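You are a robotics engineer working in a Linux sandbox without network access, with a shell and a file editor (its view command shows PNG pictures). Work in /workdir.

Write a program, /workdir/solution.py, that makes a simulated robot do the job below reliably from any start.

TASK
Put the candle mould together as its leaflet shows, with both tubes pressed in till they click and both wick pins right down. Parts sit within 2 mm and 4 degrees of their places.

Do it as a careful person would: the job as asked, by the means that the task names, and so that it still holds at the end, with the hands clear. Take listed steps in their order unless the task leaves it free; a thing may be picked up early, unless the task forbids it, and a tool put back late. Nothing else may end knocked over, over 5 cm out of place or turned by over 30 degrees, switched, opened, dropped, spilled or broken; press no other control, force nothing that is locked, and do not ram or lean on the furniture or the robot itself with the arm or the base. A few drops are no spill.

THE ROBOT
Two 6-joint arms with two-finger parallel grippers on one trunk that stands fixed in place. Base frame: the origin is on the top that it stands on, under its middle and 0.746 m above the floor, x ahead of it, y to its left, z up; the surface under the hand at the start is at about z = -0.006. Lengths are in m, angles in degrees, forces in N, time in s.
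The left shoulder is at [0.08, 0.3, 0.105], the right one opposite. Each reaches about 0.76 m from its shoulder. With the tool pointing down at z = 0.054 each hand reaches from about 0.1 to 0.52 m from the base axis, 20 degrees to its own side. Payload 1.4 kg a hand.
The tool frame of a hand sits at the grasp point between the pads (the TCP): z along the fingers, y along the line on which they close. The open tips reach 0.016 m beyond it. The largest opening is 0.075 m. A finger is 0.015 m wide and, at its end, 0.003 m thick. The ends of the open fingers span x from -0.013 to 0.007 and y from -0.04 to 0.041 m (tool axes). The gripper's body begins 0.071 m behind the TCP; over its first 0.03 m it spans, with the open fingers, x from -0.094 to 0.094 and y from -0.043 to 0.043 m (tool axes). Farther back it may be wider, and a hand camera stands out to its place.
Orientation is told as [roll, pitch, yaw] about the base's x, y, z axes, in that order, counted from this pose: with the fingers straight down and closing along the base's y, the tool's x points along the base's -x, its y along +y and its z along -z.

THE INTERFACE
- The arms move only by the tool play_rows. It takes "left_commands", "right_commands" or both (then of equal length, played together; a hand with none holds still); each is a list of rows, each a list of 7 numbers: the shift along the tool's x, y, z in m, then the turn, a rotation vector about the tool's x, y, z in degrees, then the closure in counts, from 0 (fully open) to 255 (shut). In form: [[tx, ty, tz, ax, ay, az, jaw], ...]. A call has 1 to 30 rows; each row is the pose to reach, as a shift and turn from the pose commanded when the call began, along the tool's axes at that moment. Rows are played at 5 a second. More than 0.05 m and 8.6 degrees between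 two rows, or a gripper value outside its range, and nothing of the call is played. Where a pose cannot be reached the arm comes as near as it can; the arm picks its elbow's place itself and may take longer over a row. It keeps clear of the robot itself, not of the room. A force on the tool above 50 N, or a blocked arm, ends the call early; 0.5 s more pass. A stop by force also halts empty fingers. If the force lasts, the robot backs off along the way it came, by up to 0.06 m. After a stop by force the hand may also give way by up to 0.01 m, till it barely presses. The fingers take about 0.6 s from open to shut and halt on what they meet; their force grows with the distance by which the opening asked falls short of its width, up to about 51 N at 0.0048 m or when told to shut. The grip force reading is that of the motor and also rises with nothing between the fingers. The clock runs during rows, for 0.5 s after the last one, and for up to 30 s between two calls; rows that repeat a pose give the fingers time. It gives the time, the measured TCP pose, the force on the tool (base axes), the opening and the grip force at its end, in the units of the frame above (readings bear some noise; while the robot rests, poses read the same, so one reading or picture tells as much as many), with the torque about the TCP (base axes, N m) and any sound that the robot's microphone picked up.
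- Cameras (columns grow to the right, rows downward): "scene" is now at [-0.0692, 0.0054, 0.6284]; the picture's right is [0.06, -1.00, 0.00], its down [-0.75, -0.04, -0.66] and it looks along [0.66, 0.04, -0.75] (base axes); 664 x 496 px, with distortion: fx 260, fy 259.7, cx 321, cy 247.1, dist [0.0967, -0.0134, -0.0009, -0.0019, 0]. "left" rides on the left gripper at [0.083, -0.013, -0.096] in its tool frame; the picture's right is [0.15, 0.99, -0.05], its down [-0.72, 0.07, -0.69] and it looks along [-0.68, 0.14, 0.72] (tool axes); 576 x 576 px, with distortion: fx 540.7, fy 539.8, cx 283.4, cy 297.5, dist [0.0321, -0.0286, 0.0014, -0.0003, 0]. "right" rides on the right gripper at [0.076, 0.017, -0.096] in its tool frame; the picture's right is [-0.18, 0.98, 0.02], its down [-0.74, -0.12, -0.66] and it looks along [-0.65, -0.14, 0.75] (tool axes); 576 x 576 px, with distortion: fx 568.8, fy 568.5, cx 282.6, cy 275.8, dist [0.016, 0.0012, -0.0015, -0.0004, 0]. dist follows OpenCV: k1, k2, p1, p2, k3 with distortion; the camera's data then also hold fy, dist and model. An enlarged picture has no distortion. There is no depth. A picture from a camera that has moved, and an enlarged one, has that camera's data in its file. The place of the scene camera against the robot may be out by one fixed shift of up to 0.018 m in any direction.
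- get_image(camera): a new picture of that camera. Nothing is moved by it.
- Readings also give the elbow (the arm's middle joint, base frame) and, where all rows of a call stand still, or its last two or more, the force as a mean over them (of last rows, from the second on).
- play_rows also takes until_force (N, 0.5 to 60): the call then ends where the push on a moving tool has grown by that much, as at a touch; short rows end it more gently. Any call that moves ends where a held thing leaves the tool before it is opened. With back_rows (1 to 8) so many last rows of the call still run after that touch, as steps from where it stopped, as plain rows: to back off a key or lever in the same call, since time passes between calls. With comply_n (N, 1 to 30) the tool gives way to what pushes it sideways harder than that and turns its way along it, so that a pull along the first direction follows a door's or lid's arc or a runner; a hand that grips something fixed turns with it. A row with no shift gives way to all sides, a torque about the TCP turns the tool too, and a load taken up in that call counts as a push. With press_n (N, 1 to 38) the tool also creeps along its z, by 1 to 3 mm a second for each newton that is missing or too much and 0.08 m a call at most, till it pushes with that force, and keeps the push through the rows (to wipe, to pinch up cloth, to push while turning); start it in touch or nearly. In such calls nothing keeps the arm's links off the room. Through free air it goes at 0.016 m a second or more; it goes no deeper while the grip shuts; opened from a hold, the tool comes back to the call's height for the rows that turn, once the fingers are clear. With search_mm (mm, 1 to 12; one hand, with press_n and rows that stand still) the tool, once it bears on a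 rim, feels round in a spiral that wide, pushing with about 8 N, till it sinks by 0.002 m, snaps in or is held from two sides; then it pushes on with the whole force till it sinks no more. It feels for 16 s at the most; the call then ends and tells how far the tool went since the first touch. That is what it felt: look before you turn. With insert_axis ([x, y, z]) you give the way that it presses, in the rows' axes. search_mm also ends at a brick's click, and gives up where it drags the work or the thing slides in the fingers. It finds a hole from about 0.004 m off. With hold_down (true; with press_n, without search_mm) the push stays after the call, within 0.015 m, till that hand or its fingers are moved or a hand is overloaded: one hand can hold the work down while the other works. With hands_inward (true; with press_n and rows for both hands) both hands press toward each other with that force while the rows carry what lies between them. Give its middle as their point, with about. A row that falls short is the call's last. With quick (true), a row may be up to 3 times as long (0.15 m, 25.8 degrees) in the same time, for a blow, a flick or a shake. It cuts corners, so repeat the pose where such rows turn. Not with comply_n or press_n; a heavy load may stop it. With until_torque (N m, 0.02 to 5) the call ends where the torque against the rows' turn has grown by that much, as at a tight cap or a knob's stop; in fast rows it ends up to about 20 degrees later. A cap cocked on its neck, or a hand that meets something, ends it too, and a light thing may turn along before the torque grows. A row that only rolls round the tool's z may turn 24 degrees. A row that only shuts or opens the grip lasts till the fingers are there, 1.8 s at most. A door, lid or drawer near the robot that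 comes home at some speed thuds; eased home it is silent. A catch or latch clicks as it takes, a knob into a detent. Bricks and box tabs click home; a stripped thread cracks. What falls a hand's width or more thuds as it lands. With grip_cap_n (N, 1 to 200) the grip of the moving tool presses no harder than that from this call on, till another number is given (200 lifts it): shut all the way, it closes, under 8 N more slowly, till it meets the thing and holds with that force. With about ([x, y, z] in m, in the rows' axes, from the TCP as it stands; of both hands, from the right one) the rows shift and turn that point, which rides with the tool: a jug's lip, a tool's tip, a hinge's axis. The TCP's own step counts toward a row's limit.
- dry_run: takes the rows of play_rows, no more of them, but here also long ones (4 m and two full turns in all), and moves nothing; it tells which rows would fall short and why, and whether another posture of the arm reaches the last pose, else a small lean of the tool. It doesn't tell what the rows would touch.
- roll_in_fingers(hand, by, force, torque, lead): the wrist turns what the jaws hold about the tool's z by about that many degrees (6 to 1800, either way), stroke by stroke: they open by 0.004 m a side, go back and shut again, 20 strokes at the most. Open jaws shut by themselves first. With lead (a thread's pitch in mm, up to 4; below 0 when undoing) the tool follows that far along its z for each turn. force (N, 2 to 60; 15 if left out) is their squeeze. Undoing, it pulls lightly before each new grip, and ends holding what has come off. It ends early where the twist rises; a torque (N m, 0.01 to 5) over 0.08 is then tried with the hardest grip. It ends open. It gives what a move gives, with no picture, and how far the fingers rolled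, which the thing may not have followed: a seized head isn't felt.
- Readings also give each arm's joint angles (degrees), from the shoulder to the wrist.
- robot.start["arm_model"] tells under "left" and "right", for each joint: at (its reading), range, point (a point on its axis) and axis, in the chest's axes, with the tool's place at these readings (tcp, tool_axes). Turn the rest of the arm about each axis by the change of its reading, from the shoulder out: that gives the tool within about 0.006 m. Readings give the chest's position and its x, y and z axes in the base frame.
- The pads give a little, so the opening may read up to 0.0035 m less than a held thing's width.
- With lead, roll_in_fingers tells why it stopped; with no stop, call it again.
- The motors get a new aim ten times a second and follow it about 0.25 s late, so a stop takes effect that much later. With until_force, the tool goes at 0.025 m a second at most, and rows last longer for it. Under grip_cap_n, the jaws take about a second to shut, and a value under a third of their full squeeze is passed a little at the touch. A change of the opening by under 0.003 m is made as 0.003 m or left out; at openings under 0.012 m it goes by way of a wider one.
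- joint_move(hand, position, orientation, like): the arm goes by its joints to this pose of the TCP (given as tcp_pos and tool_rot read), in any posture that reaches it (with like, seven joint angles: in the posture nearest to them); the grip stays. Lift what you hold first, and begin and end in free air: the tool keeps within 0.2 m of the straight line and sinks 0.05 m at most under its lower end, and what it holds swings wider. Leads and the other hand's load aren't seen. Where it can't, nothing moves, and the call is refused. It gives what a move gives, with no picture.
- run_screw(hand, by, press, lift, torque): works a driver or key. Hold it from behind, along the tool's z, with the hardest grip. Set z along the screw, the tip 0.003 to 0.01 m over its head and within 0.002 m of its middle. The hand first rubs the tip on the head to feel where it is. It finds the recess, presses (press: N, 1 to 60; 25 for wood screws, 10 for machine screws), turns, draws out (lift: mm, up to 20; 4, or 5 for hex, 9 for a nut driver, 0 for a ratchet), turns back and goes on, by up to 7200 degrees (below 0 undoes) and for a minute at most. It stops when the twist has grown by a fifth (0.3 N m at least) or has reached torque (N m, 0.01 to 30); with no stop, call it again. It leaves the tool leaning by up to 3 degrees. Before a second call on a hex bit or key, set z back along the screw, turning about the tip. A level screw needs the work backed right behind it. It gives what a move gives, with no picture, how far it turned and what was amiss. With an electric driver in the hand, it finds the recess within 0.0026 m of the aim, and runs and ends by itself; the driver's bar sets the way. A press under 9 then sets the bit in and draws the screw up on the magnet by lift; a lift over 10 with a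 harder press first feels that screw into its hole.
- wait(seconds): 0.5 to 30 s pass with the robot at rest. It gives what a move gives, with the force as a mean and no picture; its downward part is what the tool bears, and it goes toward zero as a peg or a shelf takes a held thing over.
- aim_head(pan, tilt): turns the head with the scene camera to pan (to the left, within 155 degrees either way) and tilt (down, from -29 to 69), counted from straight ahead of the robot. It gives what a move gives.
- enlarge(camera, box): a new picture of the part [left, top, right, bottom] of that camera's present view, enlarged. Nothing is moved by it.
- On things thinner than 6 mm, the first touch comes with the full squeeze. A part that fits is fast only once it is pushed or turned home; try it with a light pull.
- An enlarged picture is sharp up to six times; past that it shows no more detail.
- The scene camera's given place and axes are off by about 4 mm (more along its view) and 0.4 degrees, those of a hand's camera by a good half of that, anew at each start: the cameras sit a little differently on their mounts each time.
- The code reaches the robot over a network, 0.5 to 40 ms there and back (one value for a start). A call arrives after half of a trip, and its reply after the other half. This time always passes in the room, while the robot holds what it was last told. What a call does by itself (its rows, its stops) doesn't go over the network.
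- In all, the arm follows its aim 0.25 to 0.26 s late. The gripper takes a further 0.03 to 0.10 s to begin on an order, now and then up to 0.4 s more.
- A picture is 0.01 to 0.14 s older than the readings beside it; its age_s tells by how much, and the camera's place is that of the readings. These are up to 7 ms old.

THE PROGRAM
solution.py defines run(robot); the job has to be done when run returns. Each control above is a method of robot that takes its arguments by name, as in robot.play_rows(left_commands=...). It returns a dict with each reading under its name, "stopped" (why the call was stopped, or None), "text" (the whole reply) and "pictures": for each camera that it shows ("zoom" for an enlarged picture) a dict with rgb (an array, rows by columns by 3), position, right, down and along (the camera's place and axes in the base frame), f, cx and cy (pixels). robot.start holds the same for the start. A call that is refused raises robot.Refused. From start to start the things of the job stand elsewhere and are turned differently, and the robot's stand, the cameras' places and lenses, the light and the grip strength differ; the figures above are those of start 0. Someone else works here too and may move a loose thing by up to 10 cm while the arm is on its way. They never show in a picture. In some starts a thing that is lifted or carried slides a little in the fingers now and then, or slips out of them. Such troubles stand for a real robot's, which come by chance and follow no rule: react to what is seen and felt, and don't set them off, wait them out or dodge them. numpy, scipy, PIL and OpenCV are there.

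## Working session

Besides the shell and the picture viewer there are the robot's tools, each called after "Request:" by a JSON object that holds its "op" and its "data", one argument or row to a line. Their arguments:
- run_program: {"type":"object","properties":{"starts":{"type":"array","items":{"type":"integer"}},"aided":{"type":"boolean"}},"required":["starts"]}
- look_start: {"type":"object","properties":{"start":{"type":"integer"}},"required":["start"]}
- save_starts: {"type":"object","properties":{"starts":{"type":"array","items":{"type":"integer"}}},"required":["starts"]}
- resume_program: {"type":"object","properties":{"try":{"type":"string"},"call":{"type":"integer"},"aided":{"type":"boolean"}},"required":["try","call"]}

Start 0 reads:
t: 0.0
left_tcp_pos: [0.3954, 0.296, 0.1223]
left_tool_rot: [-0.4, 1.4, 0.2]
left_ft_force: [0.3, 0.1, -0.1]
left_torque: [0.01, 0.01, -0.01]
left_width: 0.0749
left_gripper_force: 0.1
left_joint angles: [0.4, 25.4, 0.0, 74.2, 81.7, 89.6, 0.6]
left_elbow: [0.193, 0.2989, 0.3431]
right_tcp_pos: [0.3993, -0.2956, 0.1268]
right_tool_rot: [0.5, 1.1, -0.1]
right_ft_force: [0.2, 0.5, -0.3]
right_torque: [0.01, 0.02, 0.0]
right_width: 0.0749
right_gripper_force: 0.1
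right_joint angles: [0.4, 26.3, 0.0, 72.0, 82.8, 89.5, 0.6]
right_elbow: [0.1972, -0.299, 0.342]
chest position: [-0.0001, -0.0001, 0.105]
chest axes: [[1.0, 0.0, 0.0], [0.0, 1.0, 0.0], [0.0, 0.0, 1.0]]
head pan, tilt: [3.4, 48.7]
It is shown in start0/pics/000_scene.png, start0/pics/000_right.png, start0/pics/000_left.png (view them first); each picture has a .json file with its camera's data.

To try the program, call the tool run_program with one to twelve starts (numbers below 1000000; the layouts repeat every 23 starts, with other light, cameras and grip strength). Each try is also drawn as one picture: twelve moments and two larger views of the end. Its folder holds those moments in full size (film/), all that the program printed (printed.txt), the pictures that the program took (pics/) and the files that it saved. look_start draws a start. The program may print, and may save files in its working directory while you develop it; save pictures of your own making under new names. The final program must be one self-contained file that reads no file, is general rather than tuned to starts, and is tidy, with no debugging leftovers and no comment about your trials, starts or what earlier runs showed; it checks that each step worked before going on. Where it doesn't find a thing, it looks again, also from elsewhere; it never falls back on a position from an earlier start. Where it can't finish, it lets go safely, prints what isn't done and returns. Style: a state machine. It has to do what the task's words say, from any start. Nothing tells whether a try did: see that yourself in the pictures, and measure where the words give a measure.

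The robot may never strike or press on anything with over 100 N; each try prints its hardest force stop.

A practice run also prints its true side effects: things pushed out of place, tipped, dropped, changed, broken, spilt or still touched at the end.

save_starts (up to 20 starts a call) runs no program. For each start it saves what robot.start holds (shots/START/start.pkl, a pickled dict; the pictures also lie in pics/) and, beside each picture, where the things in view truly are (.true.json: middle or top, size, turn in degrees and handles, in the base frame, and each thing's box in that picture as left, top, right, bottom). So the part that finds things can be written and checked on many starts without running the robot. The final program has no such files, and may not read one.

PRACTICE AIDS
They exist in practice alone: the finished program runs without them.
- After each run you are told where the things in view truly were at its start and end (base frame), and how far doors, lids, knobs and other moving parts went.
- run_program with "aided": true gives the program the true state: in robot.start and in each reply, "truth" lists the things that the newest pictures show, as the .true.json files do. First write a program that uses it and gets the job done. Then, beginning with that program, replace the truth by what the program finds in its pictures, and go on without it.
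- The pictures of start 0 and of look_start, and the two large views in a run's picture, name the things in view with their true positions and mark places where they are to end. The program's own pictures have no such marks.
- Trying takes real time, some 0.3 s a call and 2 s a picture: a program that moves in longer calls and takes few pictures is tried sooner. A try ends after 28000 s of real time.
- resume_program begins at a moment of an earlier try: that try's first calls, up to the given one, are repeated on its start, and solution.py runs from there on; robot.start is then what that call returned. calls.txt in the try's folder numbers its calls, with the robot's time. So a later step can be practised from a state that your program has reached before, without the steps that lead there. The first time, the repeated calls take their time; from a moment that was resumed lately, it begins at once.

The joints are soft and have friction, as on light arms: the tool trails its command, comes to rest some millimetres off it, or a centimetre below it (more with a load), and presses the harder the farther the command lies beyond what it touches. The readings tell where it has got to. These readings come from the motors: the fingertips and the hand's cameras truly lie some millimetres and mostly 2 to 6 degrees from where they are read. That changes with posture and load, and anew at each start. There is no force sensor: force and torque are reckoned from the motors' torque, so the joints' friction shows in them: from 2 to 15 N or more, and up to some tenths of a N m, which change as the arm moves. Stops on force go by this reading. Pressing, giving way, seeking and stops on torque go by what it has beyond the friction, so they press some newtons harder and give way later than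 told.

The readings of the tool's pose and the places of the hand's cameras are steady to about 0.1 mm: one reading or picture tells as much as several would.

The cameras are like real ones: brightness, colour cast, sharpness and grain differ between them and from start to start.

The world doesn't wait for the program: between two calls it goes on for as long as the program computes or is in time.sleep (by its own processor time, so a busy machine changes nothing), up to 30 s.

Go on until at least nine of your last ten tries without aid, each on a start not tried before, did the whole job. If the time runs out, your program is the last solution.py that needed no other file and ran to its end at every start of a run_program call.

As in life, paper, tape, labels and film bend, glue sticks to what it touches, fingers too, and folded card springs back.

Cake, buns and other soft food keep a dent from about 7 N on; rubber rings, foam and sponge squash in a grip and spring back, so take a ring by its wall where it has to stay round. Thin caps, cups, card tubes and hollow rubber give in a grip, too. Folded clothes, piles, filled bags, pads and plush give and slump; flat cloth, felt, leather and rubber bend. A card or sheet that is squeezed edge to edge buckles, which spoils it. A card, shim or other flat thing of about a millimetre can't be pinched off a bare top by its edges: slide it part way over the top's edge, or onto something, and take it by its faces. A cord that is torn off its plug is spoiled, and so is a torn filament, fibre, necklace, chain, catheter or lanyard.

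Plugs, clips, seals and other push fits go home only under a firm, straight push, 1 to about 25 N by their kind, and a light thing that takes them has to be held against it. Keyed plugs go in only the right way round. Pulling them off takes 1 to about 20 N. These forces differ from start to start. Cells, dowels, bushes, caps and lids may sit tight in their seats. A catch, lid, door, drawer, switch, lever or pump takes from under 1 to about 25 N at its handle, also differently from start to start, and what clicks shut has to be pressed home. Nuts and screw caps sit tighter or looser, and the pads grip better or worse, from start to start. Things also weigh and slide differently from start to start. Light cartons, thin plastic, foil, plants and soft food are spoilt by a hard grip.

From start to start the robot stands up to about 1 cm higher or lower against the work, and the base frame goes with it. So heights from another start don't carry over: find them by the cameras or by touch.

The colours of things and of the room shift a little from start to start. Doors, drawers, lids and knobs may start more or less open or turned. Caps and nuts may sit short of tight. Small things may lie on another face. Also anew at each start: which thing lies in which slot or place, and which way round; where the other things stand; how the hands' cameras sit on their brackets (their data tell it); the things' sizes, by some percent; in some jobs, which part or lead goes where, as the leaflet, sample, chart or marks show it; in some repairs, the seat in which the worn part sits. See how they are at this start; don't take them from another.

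```bash
cd /workdir; ls -laR . | head -50; cat start0/pics/*.json; nproc; free -g; python3 -c "import cv2, numpy, scipy; print(cv2.__version__, numpy.__version__, scipy.__version__)"
```

```text
.:
total 16
drwxr-xr-x  4 agent agent 4096 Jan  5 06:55 .
drwxr-xr-x 22 root  root  4096 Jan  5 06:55 ..
drwxr-xr-x  2 agent agent 4096 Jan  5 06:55 pics
drwxr-xr-x  3 agent agent 4096 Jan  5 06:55 start0

./pics:
total 8
drwxr-xr-x 2 agent agent 4096 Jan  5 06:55 .
drwxr-xr-x 4 agent agent 4096 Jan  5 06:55 ..

./start0:
total 12
drwxr-xr-x 3 agent agent 4096 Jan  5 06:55 .
drwxr-xr-x 4 agent agent 4096 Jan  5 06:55 ..
drwxr-xr-x 2 agent agent 4096 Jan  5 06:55 pics

./start0/pics:
total 1320
drwxr-xr-x 2 agent agent   4096 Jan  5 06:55 .
drwxr-xr-x 3 agent agent   4096 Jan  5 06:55 ..
-rw-r--r-- 1 agent agent    277 Jan  1  1970 000_left.json
-rw-r--r-- 1 agent agent 346734 Jan  1  1970 000_left.png
-rw-r--r-- 1 agent agent    279 Jan  1  1970 000_right.json
-rw-r--r-- 1 agent agent 400815 Jan  1  1970 000_right.png
-rw-r--r-- 1 agent agent    278 Jan  1  1970 000_scene.json
-rw-r--r-- 1 agent agent 581281 Jan  1  1970 000_scene.png
{"position": [0.3146, 0.2825, 0.2205], "right": [-0.1484, 0.9877, 0.0482], "down": [0.7363, 0.0778, 0.6722], "along": [0.6602, 0.1352, -0.7388], "f": 540.7, "cx": 283.4, "cy": 297.5, "fy": 539.8, "dist": [0.0321, -0.0286, 0.0014, -0.0003, 0], "model": "radial", "age_s": 0.024}{"position": [0.3267, -0.2794, 0.2251], "right": [0.1851, 0.9827, -0.0151], "down": [0.7496, -0.1312, 0.6487], "along": [0.6354, -0.1314, -0.7609], "f": 568.8, "cx": 282.6, "cy": 275.8, "fy": 568.5, "dist": [0.016, 0.0012, -0.0015, -0.0004, 0], "model": "radial", "age_s": 0.051}{"position": [-0.0692, 0.0054, 0.6284], "right": [0.0593, -0.9982, 0.0], "down": [-0.7498, -0.0445,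 -0.6601], "along": [0.659, 0.0391, -0.7512], "f": 260.0, "cx": 321.0, "cy": 247.1, "fy": 259.7, "dist": [0.0967, -0.0134, -0.0009, -0.0019, 0], "model": "radial", "age_s": 0.054}2
               total        used        free      shared  buff/cache   available
Mem:               3           0           3           0           0           3
Swap:              0           0           0
4.12.0 2.3.5 1.16.1
```

View /workdir/start0/pics/000_scene.png

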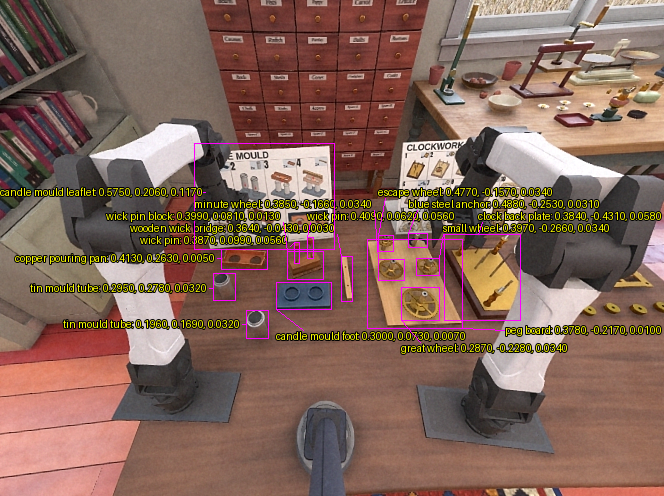

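View /workdir/start0/pics/000_right.png

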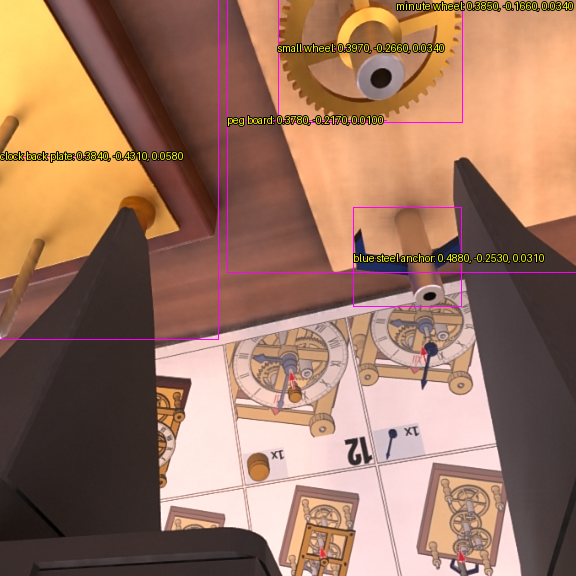

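View /workdir/start0/pics/000_left.png

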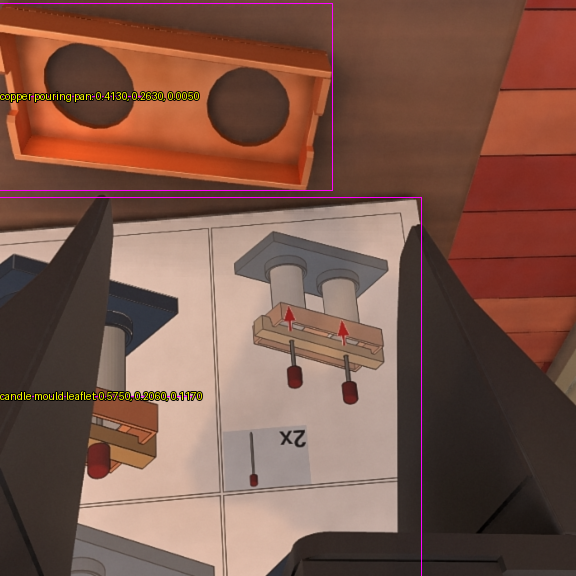

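Request:
{"op": "save_starts", "data": {
  "starts": [0,1,2,3,4,5,6,7,8,9,10,11,12,13,14,15,16,17,18,19]
}}

```text
shots/0: start.pkl, pics/000_scene.true.json, pics/000_right.true.json, pics/000_left.true.json
shots/1: start.pkl, pics/000_scene.true.json, pics/000_right.true.json, pics/000_left.true.json
shots/2: start.pkl, pics/000_scene.true.json, pics/000_right.true.json, pics/000_left.true.json
shots/3: start.pkl, pics/000_scene.true.json, pics/000_right.true.json, pics/000_left.true.json
shots/4: start.pkl, pics/000_scene.true.json, pics/000_right.true.json, pics/000_left.true.json
shots/5: start.pkl, pics/000_scene.true.json, pics/000_right.true.json, pics/000_left.true.json
shots/6: start.pkl, pics/000_scene.true.json, pics/000_right.true.json, pics/000_left.true.json
shots/7: start.pkl, pics/000_scene.true.json, pics/000_right.true.json, pics/000_left.true.json
shots/8: start.pkl, pics/000_scene.true.json, pics/000_right.true.json, pics/000_left.true.json
shots/9: start.pkl, pics/000_scene.true.json, pics/000_right.true.json, pics/000_left.true.json
shots/10: start.pkl, pics/000_scene.true.json, pics/000_right.true.json, pics/000_left.true.json
shots/11: start.pkl, pics/000_scene.true.json, pics/000_right.true.json, pics/000_left.true.json
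shots/12: start.pkl, pics/000_scene.true.json, pics/000_right.true.json, pics/000_left.true.json
shots/13: start.pkl, pics/000_scene.true.json, pics/000_right.true.json, pics/000_left.true.json
shots/14: start.pkl, pics/000_scene.true.json, pics/000_right.true.json, pics/000_left.true.json
shots/15: start.pkl, pics/000_scene.true.json, pics/000_right.true.json, pics/000_left.true.json
shots/16: start.pkl, pics/000_scene.true.json, pics/000_right.true.json, pics/000_left.true.json
shots/17: start.pkl, pics/000_scene.true.json, pics/000_right.true.json, pics/000_left.true.json
shots/18: start.pkl, pics/000_scene.true.json, pics/000_right.true.json, pics/000_left.true.json
shots/19: start.pkl, pics/000_scene.true.json, pics/000_right.true.json, pics/000_left.true.json
```

```bash
cd /workdir; ls -R shots | head -30; ls pics | head; cat shots/0/pics/*scene.true.json
```

```text
shots:
0
1
10
11
12
13
14
15
16
17
18
19
2
3
4
5
6
7
8
9

shots/0:
pics
start.pkl

shots/0/pics:
000_left.json
000_left.png
000_left.true.json
{"time_s": 0.0, "things": [{"name": "candle mould foot", "centre": [0.3, 0.073, 0.007], "size": [0.141, 0.075, 0.024], "yaw": -85.0, "tilt": 0, "foot_top_z": [-0.006, 0.019], "box": [276, 282, 331, 309]}, {"name": "copper pouring pan", "centre": [0.413, 0.263, 0.005], "size": [0.12, 0.053, 0.021], "yaw": -92.0, "tilt": 0, "foot_top_z": [-0.006, 0.015], "box": [221, 249, 267, 269]}, {"name": "wooden wick bridge", "centre": [0.364, -0.043, 0.003], "size": [0.143, 0.015, 0.017], "yaw": 6.0, "tilt": 0, "foot_top_z": [-0.006, 0.011], "box": [341, 256, 352, 301]}, {"name": "wick pin", "centre": [0.387, 0.099, 0.056], "size": [0.014, 0.014, 0.113], "yaw": -62.0, "tilt": 3, "foot_top_z": [-0.001, 0.113], "box": [294, 242, 299, 263]}, {"name": "wick pin", "centre": [0.409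, 0.062, 0.056], "size": [0.014, 0.014, 0.113], "yaw": -62.0, "tilt": 2, "foot_top_z": [0.0, 0.113], "box": [307, 237, 313, 258]}, {"name": "tin mould tube", "centre": [0.295, 0.278, 0.032], "size": [0.039, 0.039, 0.076], "yaw": -72.0, "tilt": 0, "foot_top_z": [-0.006, 0.071], "box": [213, 273, 235, 300]}, {"name": "tin mould tube", "centre": [0.196, 0.169, 0.032], "size": [0.039, 0.039, 0.076], "yaw": -89.0, "tilt": 0, "foot_top_z": [-0.006, 0.071], "box": [246, 310, 268, 338]}, {"name": "small wheel", "centre": [0.397, -0.266, 0.034], "size": [0.056, 0.056, 0.058], "yaw": -83.0, "tilt": 0, "foot_top_z": [0.005, 0.063], "box": [416, 258, 439, 275]}, {"name": "blue steel anchor", "centre": [0.488, -0.253, 0.031], "size": [0.054, 0.033, 0.052], "yaw": -83.0, "tilt": 0, "foot_top_z": [0.005, 0.057], "box": [408, 233, 427, 247]}, {"name": "peg board", "centre": [0.378, -0.217, 0.01], "size": [0.183, 0.284, 0.032], "yaw": -83.0, "tilt": 0, "foot_top_z": [-0.006, 0.027], "box": [367, 239, 462, 328]}, {"name": "minute wheel", "centre": [0.385, -0.166, 0.034], "size": [0.067, 0.067, 0.058], "yaw": -83.0, "tilt": 0, "foot_top_z": [0.005, 0.063], "box": [378, 259, 404, 280]}, {"name": "great wheel", "centre": [0.287, -0.228, 0.034], "size": [0.089, 0.089, 0.058], "yaw": -83.0, "tilt": 0, "foot_top_z": [0.005, 0.063], "box": [401, 287, 439, 320]}, {"name": "clock back plate", "centre": [0.384, -0.431, 0.058], "size": [0.153, 0.221, 0.127], "yaw": -83.0, "tilt": 0, "foot_top_z": [-0.006, 0.122], "box": [444, 234, 520, 320]}, {"name": "escape wheel", "centre": [0.477, -0.157, 0.034], "size": [0.043, 0.043, 0.058], "yaw": -83.0, "tilt": 0, "foot_top_z": [0.005, 0.063], "box": [378, 235, 393, 251]}, {"name": "candle mould leaflet", "centre": [0.575, 0.206, 0.117], "size": [0.389, 0.178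, 0.246], "yaw": -79.0, "tilt": 0, "foot_top_z": [-0.006, 0.24], "box": [194, 143, 334, 249]}, {"name": "wick pin block", "centre": [0.399, 0.081, 0.013], "size": [0.053, 0.094, 0.038], "yaw": 28.0, "tilt": 0, "foot_top_z": [-0.006, 0.032], "box": [287, 251, 323, 279]}]}
```

Request:
{"op": "save_starts", "data": {
  "starts": [20,21,22,23,24,25,26,27,28,29,30,31,32,33,34,35,36,37,38,39]
}}

```text
shots/20: start.pkl, pics/000_scene.true.json, pics/000_right.true.json, pics/000_left.true.json
shots/21: start.pkl, pics/000_scene.true.json, pics/000_right.true.json, pics/000_left.true.json
shots/22: start.pkl, pics/000_scene.true.json, pics/000_right.true.json, pics/000_left.true.json
shots/23: start.pkl, pics/000_scene.true.json, pics/000_right.true.json, pics/000_left.true.json
shots/24: start.pkl, pics/000_scene.true.json, pics/000_right.true.json, pics/000_left.true.json
shots/25: start.pkl, pics/000_scene.true.json, pics/000_right.true.json, pics/000_left.true.json
shots/26: start.pkl, pics/000_scene.true.json, pics/000_right.true.json, pics/000_left.true.json
shots/27: start.pkl, pics/000_scene.true.json, pics/000_right.true.json, pics/000_left.true.json
shots/28: start.pkl, pics/000_scene.true.json, pics/000_right.true.json, pics/000_left.true.json
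shots/29: start.pkl, pics/000_scene.true.json, pics/000_right.true.json, pics/000_left.true.json
shots/30: start.pkl, pics/000_scene.true.json, pics/000_right.true.json, pics/000_left.true.json
shots/31: start.pkl, pics/000_scene.true.json, pics/000_right.true.json, pics/000_left.true.json
shots/32: start.pkl, pics/000_scene.true.json, pics/000_right.true.json, pics/000_left.true.json
shots/33: start.pkl, pics/000_scene.true.json, pics/000_right.true.json, pics/000_left.true.json
shots/34: start.pkl, pics/000_scene.true.json, pics/000_right.true.json, pics/000_left.true.json
shots/35: start.pkl, pics/000_scene.true.json, pics/000_right.true.json, pics/000_left.true.json
shots/36: start.pkl, pics/000_scene.true.json, pics/000_right.true.json, pics/000_left.true.json
shots/37: start.pkl, pics/000_scene.true.json, pics/000_right.true.json, pics/000_left.true.json
shots/38: start.pkl, pics/000_scene.true.json, pics/000_right.true.json, pics/000_left.true.json
shots/39: start.pkl, pics/000_scene.true.json, pics/000_right.true.json, pics/000_left.true.json
```

```bash
cd /workdir; cat > show.py <<'E'
import json,glob,pickle
for s in range(40):
    d=json.load(open(f'shots/{s}/pics/000_scene.true.json'))
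    print('---',s, [k for k in d if k not in('things','time_s')])
    oth=[]
    for t in d['things']:
        if any(k in t['name'] for k in ['mould','pan','wick']):
            print('  ',t['name'][-12:].ljust(12),t['centre'],t['size'],t['yaw'],t['tilt'],{k:v for k,v in t.items() if k not in('name','centre','size','yaw','tilt','box','foot_top_z')} or '') if s<12 or s in(23,24) else None
        else: oth.append(t['name'])
    print('   ',oth[:3])
st=pickle.load(open('shots/0/start.pkl','rb'))
for k,v in st.items():
    if k!='pictures': print(k,':',v)
print({k:(v if k!='rgb' else v.shape) for k,v in st['pictures']['left'].items()})
E
python3 show.py
```

```text
--- 0 []
   e mould foot [0.3, 0.073, 0.007] [0.141, 0.075, 0.024] -85.0 0 
    pouring pan [0.413, 0.263, 0.005] [0.12, 0.053, 0.021] -92.0 0 
    wick bridge [0.364, -0.043, 0.003] [0.143, 0.015, 0.017] 6.0 0 
   wick pin     [0.387, 0.099, 0.056] [0.014, 0.014, 0.113] -62.0 3 
   wick pin     [0.409, 0.062, 0.056] [0.014, 0.014, 0.113] -62.0 2 
   n mould tube [0.295, 0.278, 0.032] [0.039, 0.039, 0.076] -72.0 0 
   n mould tube [0.196, 0.169, 0.032] [0.039, 0.039, 0.076] -89.0 0 
   ould leaflet [0.575, 0.206, 0.117] [0.389, 0.178, 0.246] -79.0 0 
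   ck pin block [0.399, 0.081, 0.013] [0.053, 0.094, 0.038] 28.0 0 
    ['small wheel', 'blue steel anchor', 'peg board']
--- 1 []
   e mould foot [0.269, 0.12, 0.01] [0.159, 0.085, 0.028] -115.0 0 
    pouring pan [0.418, 0.293, 0.008] [0.136, 0.059, 0.023] -85.0 0 
    wick bridge [0.295, -0.034, 0.006] [0.161, 0.017, 0.019] -6.0 0 
   wick pin     [0.403, 0.124, 0.066] [0.016, 0.016, 0.127] -49.0 3 
   wick pin     [0.438, 0.084, 0.066] [0.016, 0.016, 0.127] -49.0 3 
   n mould tube [0.329, 0.242, 0.039] [0.044, 0.044, 0.086] -89.0 0 
   n mould tube [0.331, 0.348, 0.039] [0.044, 0.044, 0.086] -78.0 0 
   ck pin block [0.421, 0.106, 0.017] [0.059, 0.106, 0.042] 41.0 0 
    ['small wheel', 'blue steel anchor', 'clock back plate']
--- 2 []
   e mould foot [0.233, 0.084, 0.01] [0.155, 0.083, 0.027] -103.0 0 
    pouring pan [0.431, 0.231, 0.008] [0.132, 0.058, 0.023] -101.0 0 
    wick bridge [0.298, -0.082, 0.006] [0.157, 0.017, 0.019] -31.0 0 
   wick pin     [0.377, 0.113, 0.065] [0.016, 0.016, 0.124] -104.0 2 
   wick pin     [0.367, 0.065, 0.065] [0.016, 0.016, 0.124] -104.0 2 
   n mould tube [0.246, 0.249, 0.039] [0.043, 0.043, 0.084] -94.0 0 
   n mould tube [0.294, 0.328, 0.039] [0.043, 0.043, 0.084] -125.0 0 
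   ck pin block [0.373, 0.088, 0.017] [0.058, 0.103, 0.041] -14.0 0 
    ['blue steel anchor', 'escape wheel', 'small wheel']
--- 3 []
   e mould foot [0.307, 0.062, 0.007] [0.144, 0.077, 0.025] -86.0 0 
    pouring pan [0.438, 0.125, 0.006] [0.122, 0.054, 0.021] -137.0 0 
    wick bridge [0.251, -0.107, 0.004] [0.145, 0.015, 0.017] -4.0 0 
   wick pin     [0.439, -0.003, 0.058] [0.014, 0.014, 0.115] -78.0 2 
   wick pin     [0.445, -0.049, 0.058] [0.014, 0.014, 0.115] -85.0 2 
   n mould tube [0.198, 0.212, 0.034] [0.04, 0.04, 0.077] -58.0 0 
   n mould tube [0.314, 0.266, 0.034] [0.04, 0.04, 0.077] -126.0 0 
   ck pin block [0.443, -0.027, 0.014] [0.054, 0.096, 0.038] 5.0 0 
    ['small wheel', 'blue steel anchor', 'peg board']
--- 4 []
   e mould foot [0.339, 0.05, 0.01] [0.159, 0.085, 0.028] -75.0 0 
    pouring pan [0.471, 0.198, 0.008] [0.136, 0.059, 0.023] -92.0 0 
    wick bridge [0.212, -0.085, 0.006] [0.161, 0.017, 0.019] -12.0 0 
   wick pin     [0.447, -0.014, 0.066] [0.016, 0.016, 0.127] -103.0 3 
   wick pin     [0.436, -0.066, 0.066] [0.016, 0.016, 0.127] -103.0 3 
   n mould tube [0.227, 0.136, 0.04] [0.044, 0.044, 0.086] -125.0 0 
   n mould tube [0.35, 0.306, 0.04] [0.044, 0.044, 0.086] -83.0 0 
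   ck pin block [0.444, -0.038, 0.018] [0.059, 0.106, 0.042] -13.0 0 
    ['blue steel anchor', 'escape wheel', 'small wheel']
--- 5 []
   e mould foot [0.27, 0.039, 0.012] [0.146, 0.078, 0.025] -115.0 0 
    pouring pan [0.475, 0.189, 0.01] [0.125, 0.054, 0.021] -83.0 0 
    wick bridge [0.222, -0.083, 0.008] [0.148, 0.016, 0.018] -10.0 0 
   wick pin     [0.429, 0.037, 0.063] [0.015, 0.015, 0.117] -77.0 3 
   wick pin     [0.44, -0.006, 0.063] [0.015, 0.015, 0.117] -77.0 2 
   n mould tube [0.263, 0.172, 0.038] [0.04, 0.04, 0.079] -51.0 0 
   n mould tube [0.376, 0.195, 0.038] [0.04, 0.04, 0.079] -116.0 0 
   ck pin block [0.435, 0.016, 0.018] [0.054, 0.097, 0.039] 13.0 0 
    ['blue steel anchor', 'escape wheel', 'small wheel']
--- 6 []
   e mould foot [0.258, 0.09, 0.012] [0.14, 0.075, 0.024] -94.0 0 
    pouring pan [0.376, 0.187, 0.01] [0.12, 0.052, 0.021] -101.0 0 
    wick bridge [0.256, -0.073, 0.008] [0.142, 0.015, 0.017] 17.0 0 
   wick pin     [0.386, 0.043, 0.061] [0.014, 0.014, 0.112] -75.0 3 
   wick pin     [0.399, 0.002, 0.061] [0.014, 0.014, 0.112] -75.0 2 
   n mould tube [0.232, 0.198, 0.038] [0.039, 0.039, 0.076] -92.0 0 
   n mould tube [0.393, 0.31, 0.038] [0.039, 0.039, 0.076] -62.0 0 
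   ould leaflet [0.568, 0.145, 0.131] [0.414, 0.19, 0.262] -92.0 0 
    ['blue steel anchor', 'small wheel', 'escape wheel']
--- 7 []
   e mould foot [0.313, 0.09, 0.004] [0.144, 0.077, 0.025] -47.0 0 
    pouring pan [0.461, 0.251, 0.002] [0.123, 0.054, 0.021] -121.0 0 
    wick bridge [0.258, -0.082, 0.0] [0.146, 0.015, 0.017] -48.0 0 
   wick pin     [0.435, 0.062, 0.055] [0.014, 0.014, 0.115] -77.0 2 
   wick pin     [0.448, 0.018, 0.055] [0.014, 0.014, 0.115] -77.0 2 
   n mould tube [0.428, 0.157, 0.03] [0.04, 0.04, 0.078] -106.0 0 
   n mould tube [0.231, 0.294, 0.03] [0.04, 0.04, 0.078] -96.0 0 
   ck pin block [0.44, 0.041, 0.011] [0.054, 0.096, 0.038] 13.0 0 
    ['blue steel anchor', 'small wheel', 'escape wheel']
--- 8 []
   e mould foot [0.26, 0.041, 0.013] [0.158, 0.084, 0.027] -100.0 0 
    pouring pan [0.439, 0.19, 0.011] [0.134, 0.059, 0.023] -86.0 0 
    wick bridge [0.193, -0.071, 0.009] [0.16, 0.017, 0.019] -43.0 0 
   wick pin     [0.374, 0.029, 0.068] [0.016, 0.016, 0.126] -81.0 2 
   wick pin     [0.384, -0.021, 0.068] [0.016, 0.016, 0.126] -81.0 2 
   n mould tube [0.309, 0.198, 0.042] [0.044, 0.044, 0.085] -109.0 0 
   n mould tube [0.332, 0.264, 0.042] [0.044, 0.044, 0.085] -126.0 0 
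   ck pin block [0.38, 0.003, 0.02] [0.059, 0.105, 0.042] 9.0 0 
    ['escape wheel', 'blue steel anchor', 'minute wheel']
--- 9 []
   e mould foot [0.275, 0.089, 0.008] [0.153, 0.082, 0.027] -67.0 0 
    pouring pan [0.398, 0.187, 0.006] [0.131, 0.057, 0.023] -95.0 0 
    wick bridge [0.259, -0.041, 0.004] [0.156, 0.016, 0.018] 2.0 0 
   wick pin     [0.441, -0.001, 0.062] [0.015, 0.015, 0.123] -82.0 2 
   wick pin     [0.438, -0.074, 0.062] [0.015, 0.015, 0.123] -75.0 5 
   n mould tube [0.263, 0.274, 0.036] [0.043, 0.043, 0.083] -109.0 0 
   n mould tube [0.328, 0.362, 0.036] [0.043, 0.043, 0.083] -65.0 0 
   ould leaflet [0.592, 0.156, 0.12] [0.398, 0.183, 0.252] -88.0 0 
    ['small wheel', 'blue steel anchor', 'peg board']
--- 10 []
   e mould foot [0.25, 0.136, 0.007] [0.159, 0.085, 0.028] -87.0 0 
    pouring pan [0.419, 0.243, 0.005] [0.136, 0.059, 0.023] -75.0 0 
    wick bridge [0.3, -0.054, 0.002] [0.161, 0.017, 0.019] 2.0 0 
   wick pin     [0.426, 0.12, 0.063] [0.016, 0.016, 0.127] -103.0 2 
   wick pin     [0.414, 0.068, 0.063] [0.016, 0.016, 0.127] -103.0 2 
   n mould tube [0.227, 0.267, 0.036] [0.044, 0.044, 0.086] -91.0 0 
   n mould tube [0.305, 0.297, 0.036] [0.044, 0.044, 0.086] -56.0 0 
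   ck pin block [0.42, 0.096, 0.014] [0.059, 0.106, 0.042] -13.0 0 
    ['blue steel anchor', 'escape wheel', 'small wheel']
--- 11 []
   e mould foot [0.296, 0.094, 0.012] [0.16, 0.086, 0.028] -99.0 0 
    pouring pan [0.423, 0.154, 0.01] [0.137, 0.06, 0.024] -84.0 0 
    wick bridge [0.243, -0.059, 0.008] [0.163, 0.017, 0.019] -19.0 0 
   wick pin     [0.444, -0.014, 0.069] [0.016, 0.016, 0.128] -102.0 3 
   wick pin     [0.435, -0.063, 0.069] [0.016, 0.016, 0.128] -102.0 2 
   n mould tube [0.281, 0.229, 0.042] [0.044, 0.044, 0.087] -81.0 0 
   n mould tube [0.346, 0.249, 0.042] [0.044, 0.044, 0.087] -68.0 0 
   ck pin block [0.44, -0.039, 0.02] [0.06, 0.107, 0.043] -13.0 0 
    ['blue steel anchor', 'escape wheel', 'small wheel']
--- 12 []
    ['escape wheel', 'blue steel anchor', 'minute wheel']
--- 13 []
    ['blue steel anchor', 'small wheel', 'escape wheel']
--- 14 []
    ['escape wheel', 'blue steel anchor', 'minute wheel']
--- 15 []
    ['blue steel anchor', 'small wheel', 'escape wheel']
--- 16 []
    ['blue steel anchor', 'small wheel', 'escape wheel']
--- 17 []
    ['blue steel anchor', 'small wheel', 'escape wheel']
--- 18 []
    ['small wheel', 'blue steel anchor', 'peg board']
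--- 19 []
    ['blue steel anchor', 'small wheel', 'escape wheel']
--- 20 []
    ['blue steel anchor', 'small wheel', 'escape wheel']
--- 21 []
    ['small wheel', 'blue steel anchor', 'clock back plate']
--- 22 []
    ['small wheel', 'blue steel anchor', 'minute wheel']
--- 23 []
   e mould foot [0.3, 0.073, 0.007] [0.141, 0.075, 0.024] -85.0 0 
    pouring pan [0.413, 0.263, 0.005] [0.12, 0.053, 0.021] -92.0 0 
    wick bridge [0.364, -0.043, 0.003] [0.143, 0.015, 0.017] 6.0 0 
   wick pin     [0.387, 0.099, 0.056] [0.014, 0.014, 0.113] -62.0 3 
   wick pin     [0.409, 0.062, 0.056] [0.014, 0.014, 0.113] -62.0 2 
   n mould tube [0.295, 0.278, 0.032] [0.039, 0.039, 0.076] -72.0 0 
   n mould tube [0.196, 0.169, 0.032] [0.039, 0.039, 0.076] -89.0 0 
   ould leaflet [0.575, 0.206, 0.117] [0.389, 0.178, 0.246] -79.0 0 
   ck pin block [0.399, 0.081, 0.013] [0.053, 0.094, 0.038] 28.0 0 
    ['small wheel', 'blue steel anchor', 'peg board']
--- 24 []
   e mould foot [0.269, 0.12, 0.01] [0.159, 0.085, 0.028] -115.0 0 
    pouring pan [0.418, 0.293, 0.008] [0.136, 0.059, 0.023] -85.0 0 
    wick bridge [0.295, -0.034, 0.006] [0.161, 0.017, 0.019] -6.0 0 
   wick pin     [0.403, 0.124, 0.066] [0.016, 0.016, 0.127] -49.0 3 
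   wick pin     [0.438, 0.084, 0.066] [0.016, 0.016, 0.127] -49.0 3 
   n mould tube [0.329, 0.242, 0.039] [0.044, 0.044, 0.086] -89.0 0 
   n mould tube [0.331, 0.348, 0.039] [0.044, 0.044, 0.086] -78.0 0 
   ck pin block [0.421, 0.106, 0.017] [0.059, 0.106, 0.042] 41.0 0 
    ['small wheel', 'blue steel anchor', 'clock back plate']
--- 25 []
    ['blue steel anchor', 'escape wheel', 'small wheel']
--- 26 []
    ['small wheel', 'blue steel anchor', 'peg board']
--- 27 []
    ['blue steel anchor', 'escape wheel', 'small wheel']
--- 28 []
    ['blue steel anchor', 'escape wheel', 'small wheel']
--- 29 []
    ['blue steel anchor', 'small wheel', 'escape wheel']
--- 30 []
    ['blue steel anchor', 'small wheel', 'escape wheel']
--- 31 []
    ['escape wheel', 'blue steel anchor', 'minute wheel']
--- 32 []
    ['small wheel', 'blue steel anchor', 'peg board']
--- 33 []
    ['blue steel anchor', 'escape wheel', 'small wheel']
--- 34 []
    ['blue steel anchor', 'escape wheel', 'small wheel']
--- 35 []
    ['escape wheel', 'blue steel anchor', 'minute wheel']
--- 36 []
    ['blue steel anchor', 'small wheel', 'escape wheel']
--- 37 []
    ['escape wheel', 'blue steel anchor', 'minute wheel']
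--- 38 []
    ['blue steel anchor', 'small wheel', 'escape wheel']
--- 39 []
    ['blue steel anchor', 'small wheel', 'escape wheel']
stopped : None
text : t: 0.0
left_tcp_pos: [0.3954, 0.296, 0.1223]
left_tool_rot: [-0.4, 1.4, 0.2]
left_ft_force: [0.3, 0.1, -0.1]
left_torque: [0.01, 0.01, -0.01]
left_width: 0.0749
left_gripper_force: 0.1
left_joint angles: [0.4, 25.4, 0.0, 74.2, 81.7, 89.6, 0.6]
left_elbow: [0.193, 0.2989, 0.3431]
right_tcp_pos: [0.3993, -0.2956, 0.1268]
right_tool_rot: [0.5, 1.1, -0.1]
right_ft_force: [0.2, 0.5, -0.3]
right_torque: [0.01, 0.02, 0.0]
right_width: 0.0749
right_gripper_force: 0.1
right_joint angles: [0.4, 26.3, 0.0, 72.0, 82.8, 89.5, 0.6]
right_elbow: [0.1972, -0.299, 0.342]
chest position: [-0.0001, -0.0001, 0.105]
chest axes: [[1.0, 0.0, 0.0], [0.0, 1.0, 0.0], [0.0, 0.0, 1.0]]
head pan, tilt: [3.4, 48.7]
t : 0.0
left_tcp_pos : [0.3954, 0.296, 0.1223]
left_tool_rot : [-0.4, 1.4, 0.2]
left_ft_force : [0.3, 0.1, -0.1]
left_torque : [0.01, 0.01, -0.01]
left_width : 0.0749
left_gripper_force : 0.1
left_joint angles : [0.4, 25.4, 0.0, 74.2, 81.7, 89.6, 0.6]
left_elbow : [0.193, 0.2989, 0.3431]
right_tcp_pos : [0.3993, -0.2956, 0.1268]
right_tool_rot : [0.5, 1.1, -0.1]
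right_ft_force : [0.2, 0.5, -0.3]
right_torque : [0.01, 0.02, 0.0]
right_width : 0.0749
right_gripper_force : 0.1
right_joint angles : [0.4, 26.3, 0.0, 72.0, 82.8, 89.5, 0.6]
right_elbow : [0.1972, -0.299, 0.342]
chest position : [-0.0001, -0.0001, 0.105]
chest axes : [[1.0, 0.0, 0.0], [0.0, 1.0, 0.0], [0.0, 0.0, 1.0]]
head pan, tilt : [3.4, 48.7]
arm_model : {'left': {'at': [0.44, 25.44, 0.0, 74.22, 81.71, 89.61, 0.62], 'range': [[-148.0, 173.0], [-88.0, 118.0], [0.0, 0.0], [2.0, 175.0], [-88.0, 88.0], [2.0, 178.0], [-118.0, 118.0]], 'point': [[0.06, 0.3, -0.0409], [0.08, 0.2998, 0.0], [0.08, 0.2998, 0.0], [0.1934, 0.2989, 0.2384], [0.445, 0.297, 0.2565], [0.4827, 0.2967, 0.1816], [0.4424, 0.2968, 0.1472]], 'axis': [[0.0, 0.0, -1.0], [0.0077, 1.0, 0.0], [0.0, 0.0, 0.0], [0.0077, 1.0, 0.0], [0.0077, 1.0, 0.0], [0.9997, -0.0077, -0.0238], [0.0239, 0.0066, 0.9997]], 'slides': [False, False, False, False, False, False, False], 'tcp': [0.3953, 0.2958, 0.0173], 'tool_axes': [[-0.9997, -0.0031, 0.0239], [-0.0032, 1.0, -0.0065], [-0.0239, -0.0066, -0.9997]]}, 'right': {'at': [0.43, 26.27, 0.0, 71.99, 82.85, 89.53, 0.57], 'range': [[-148.0, 173.0], [-88.0, 118.0], [0.0, 0.0], [2.0, 175.0], [-88.0, 88.0], [2.0, 178.0], [-118.0, 118.0]], 'point': [[0.06, -0.3, -0.0409], [0.08, -0.2998, 0.0], [0.08, -0.2998, 0.0], [0.1968, -0.2989, 0.2368], [0.4479, -0.297, 0.2609], [0.486, -0.2968, 0.1862], [0.4458, -0.2968, 0.1517]], 'axis': [[0.0, 0.0, 1.0], [-0.0075, 1.0, 0.0], [0.0, 0.0, 0.0], [-0.0075, 1.0, 0.0], [-0.0075, 1.0, 0.0], [-0.9998, -0.0075, 0.0194], [-0.0195, 0.0081, -0.9998]], 'slides': [False, False, False, False, False, False, False], 'tcp': [0.3993, -0.2956, 0.0215], 'tool_axes': [[-0.9998, 0.0024, 0.0195], [0.0026, 1.0, 0.008], [-0.0195, 0.0081, -0.9998]]}}
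{'position': array([0.3146, 0.2825, 0.2205]), 'right': array([-0.1484,  0.9877,  0.0482]), 'down': array([0.7363, 0.0778, 0.6722]), 'along': array([ 0.6602,  0.1352, -0.7388]), 'f': 540.7, 'cx': 283.4, 'cy': 297.5, 'fy': 539.8, 'dist': array([ 0.0321, -0.0286,  0.0014, -0.0003,  0.    ]), 'model': 'radial', 'age_s': 0.024, 'rgb': (576, 576, 3)}
```

```bash
cd /workdir; mkdir -p v; cat > mont.py <<'E'
import pickle,cv2,numpy as np
for k in range(2):
    ims=[]
    for s in range(12*k,12*k+12):
        st=pickle.load(open(f'shots/{s}/start.pkl','rb'))
        im=st['pictures']['scene']['rgb'][130:370,160:460,::-1]
        im=cv2.resize(im,None,fx=1.7,fy=1.7,interpolation=cv2.INTER_CUBIC)
        cv2.putText(im,str(s),(5,25),0,0.9,(0,255,0),2)
        ims.append(im)
    cv2.imwrite(f'v/m{k}.png',np.vstack([np.hstack(ims[i*3:i*3+3]) for i in range(4)]))
E
python3 mont.py
```

```text
(no output)
```

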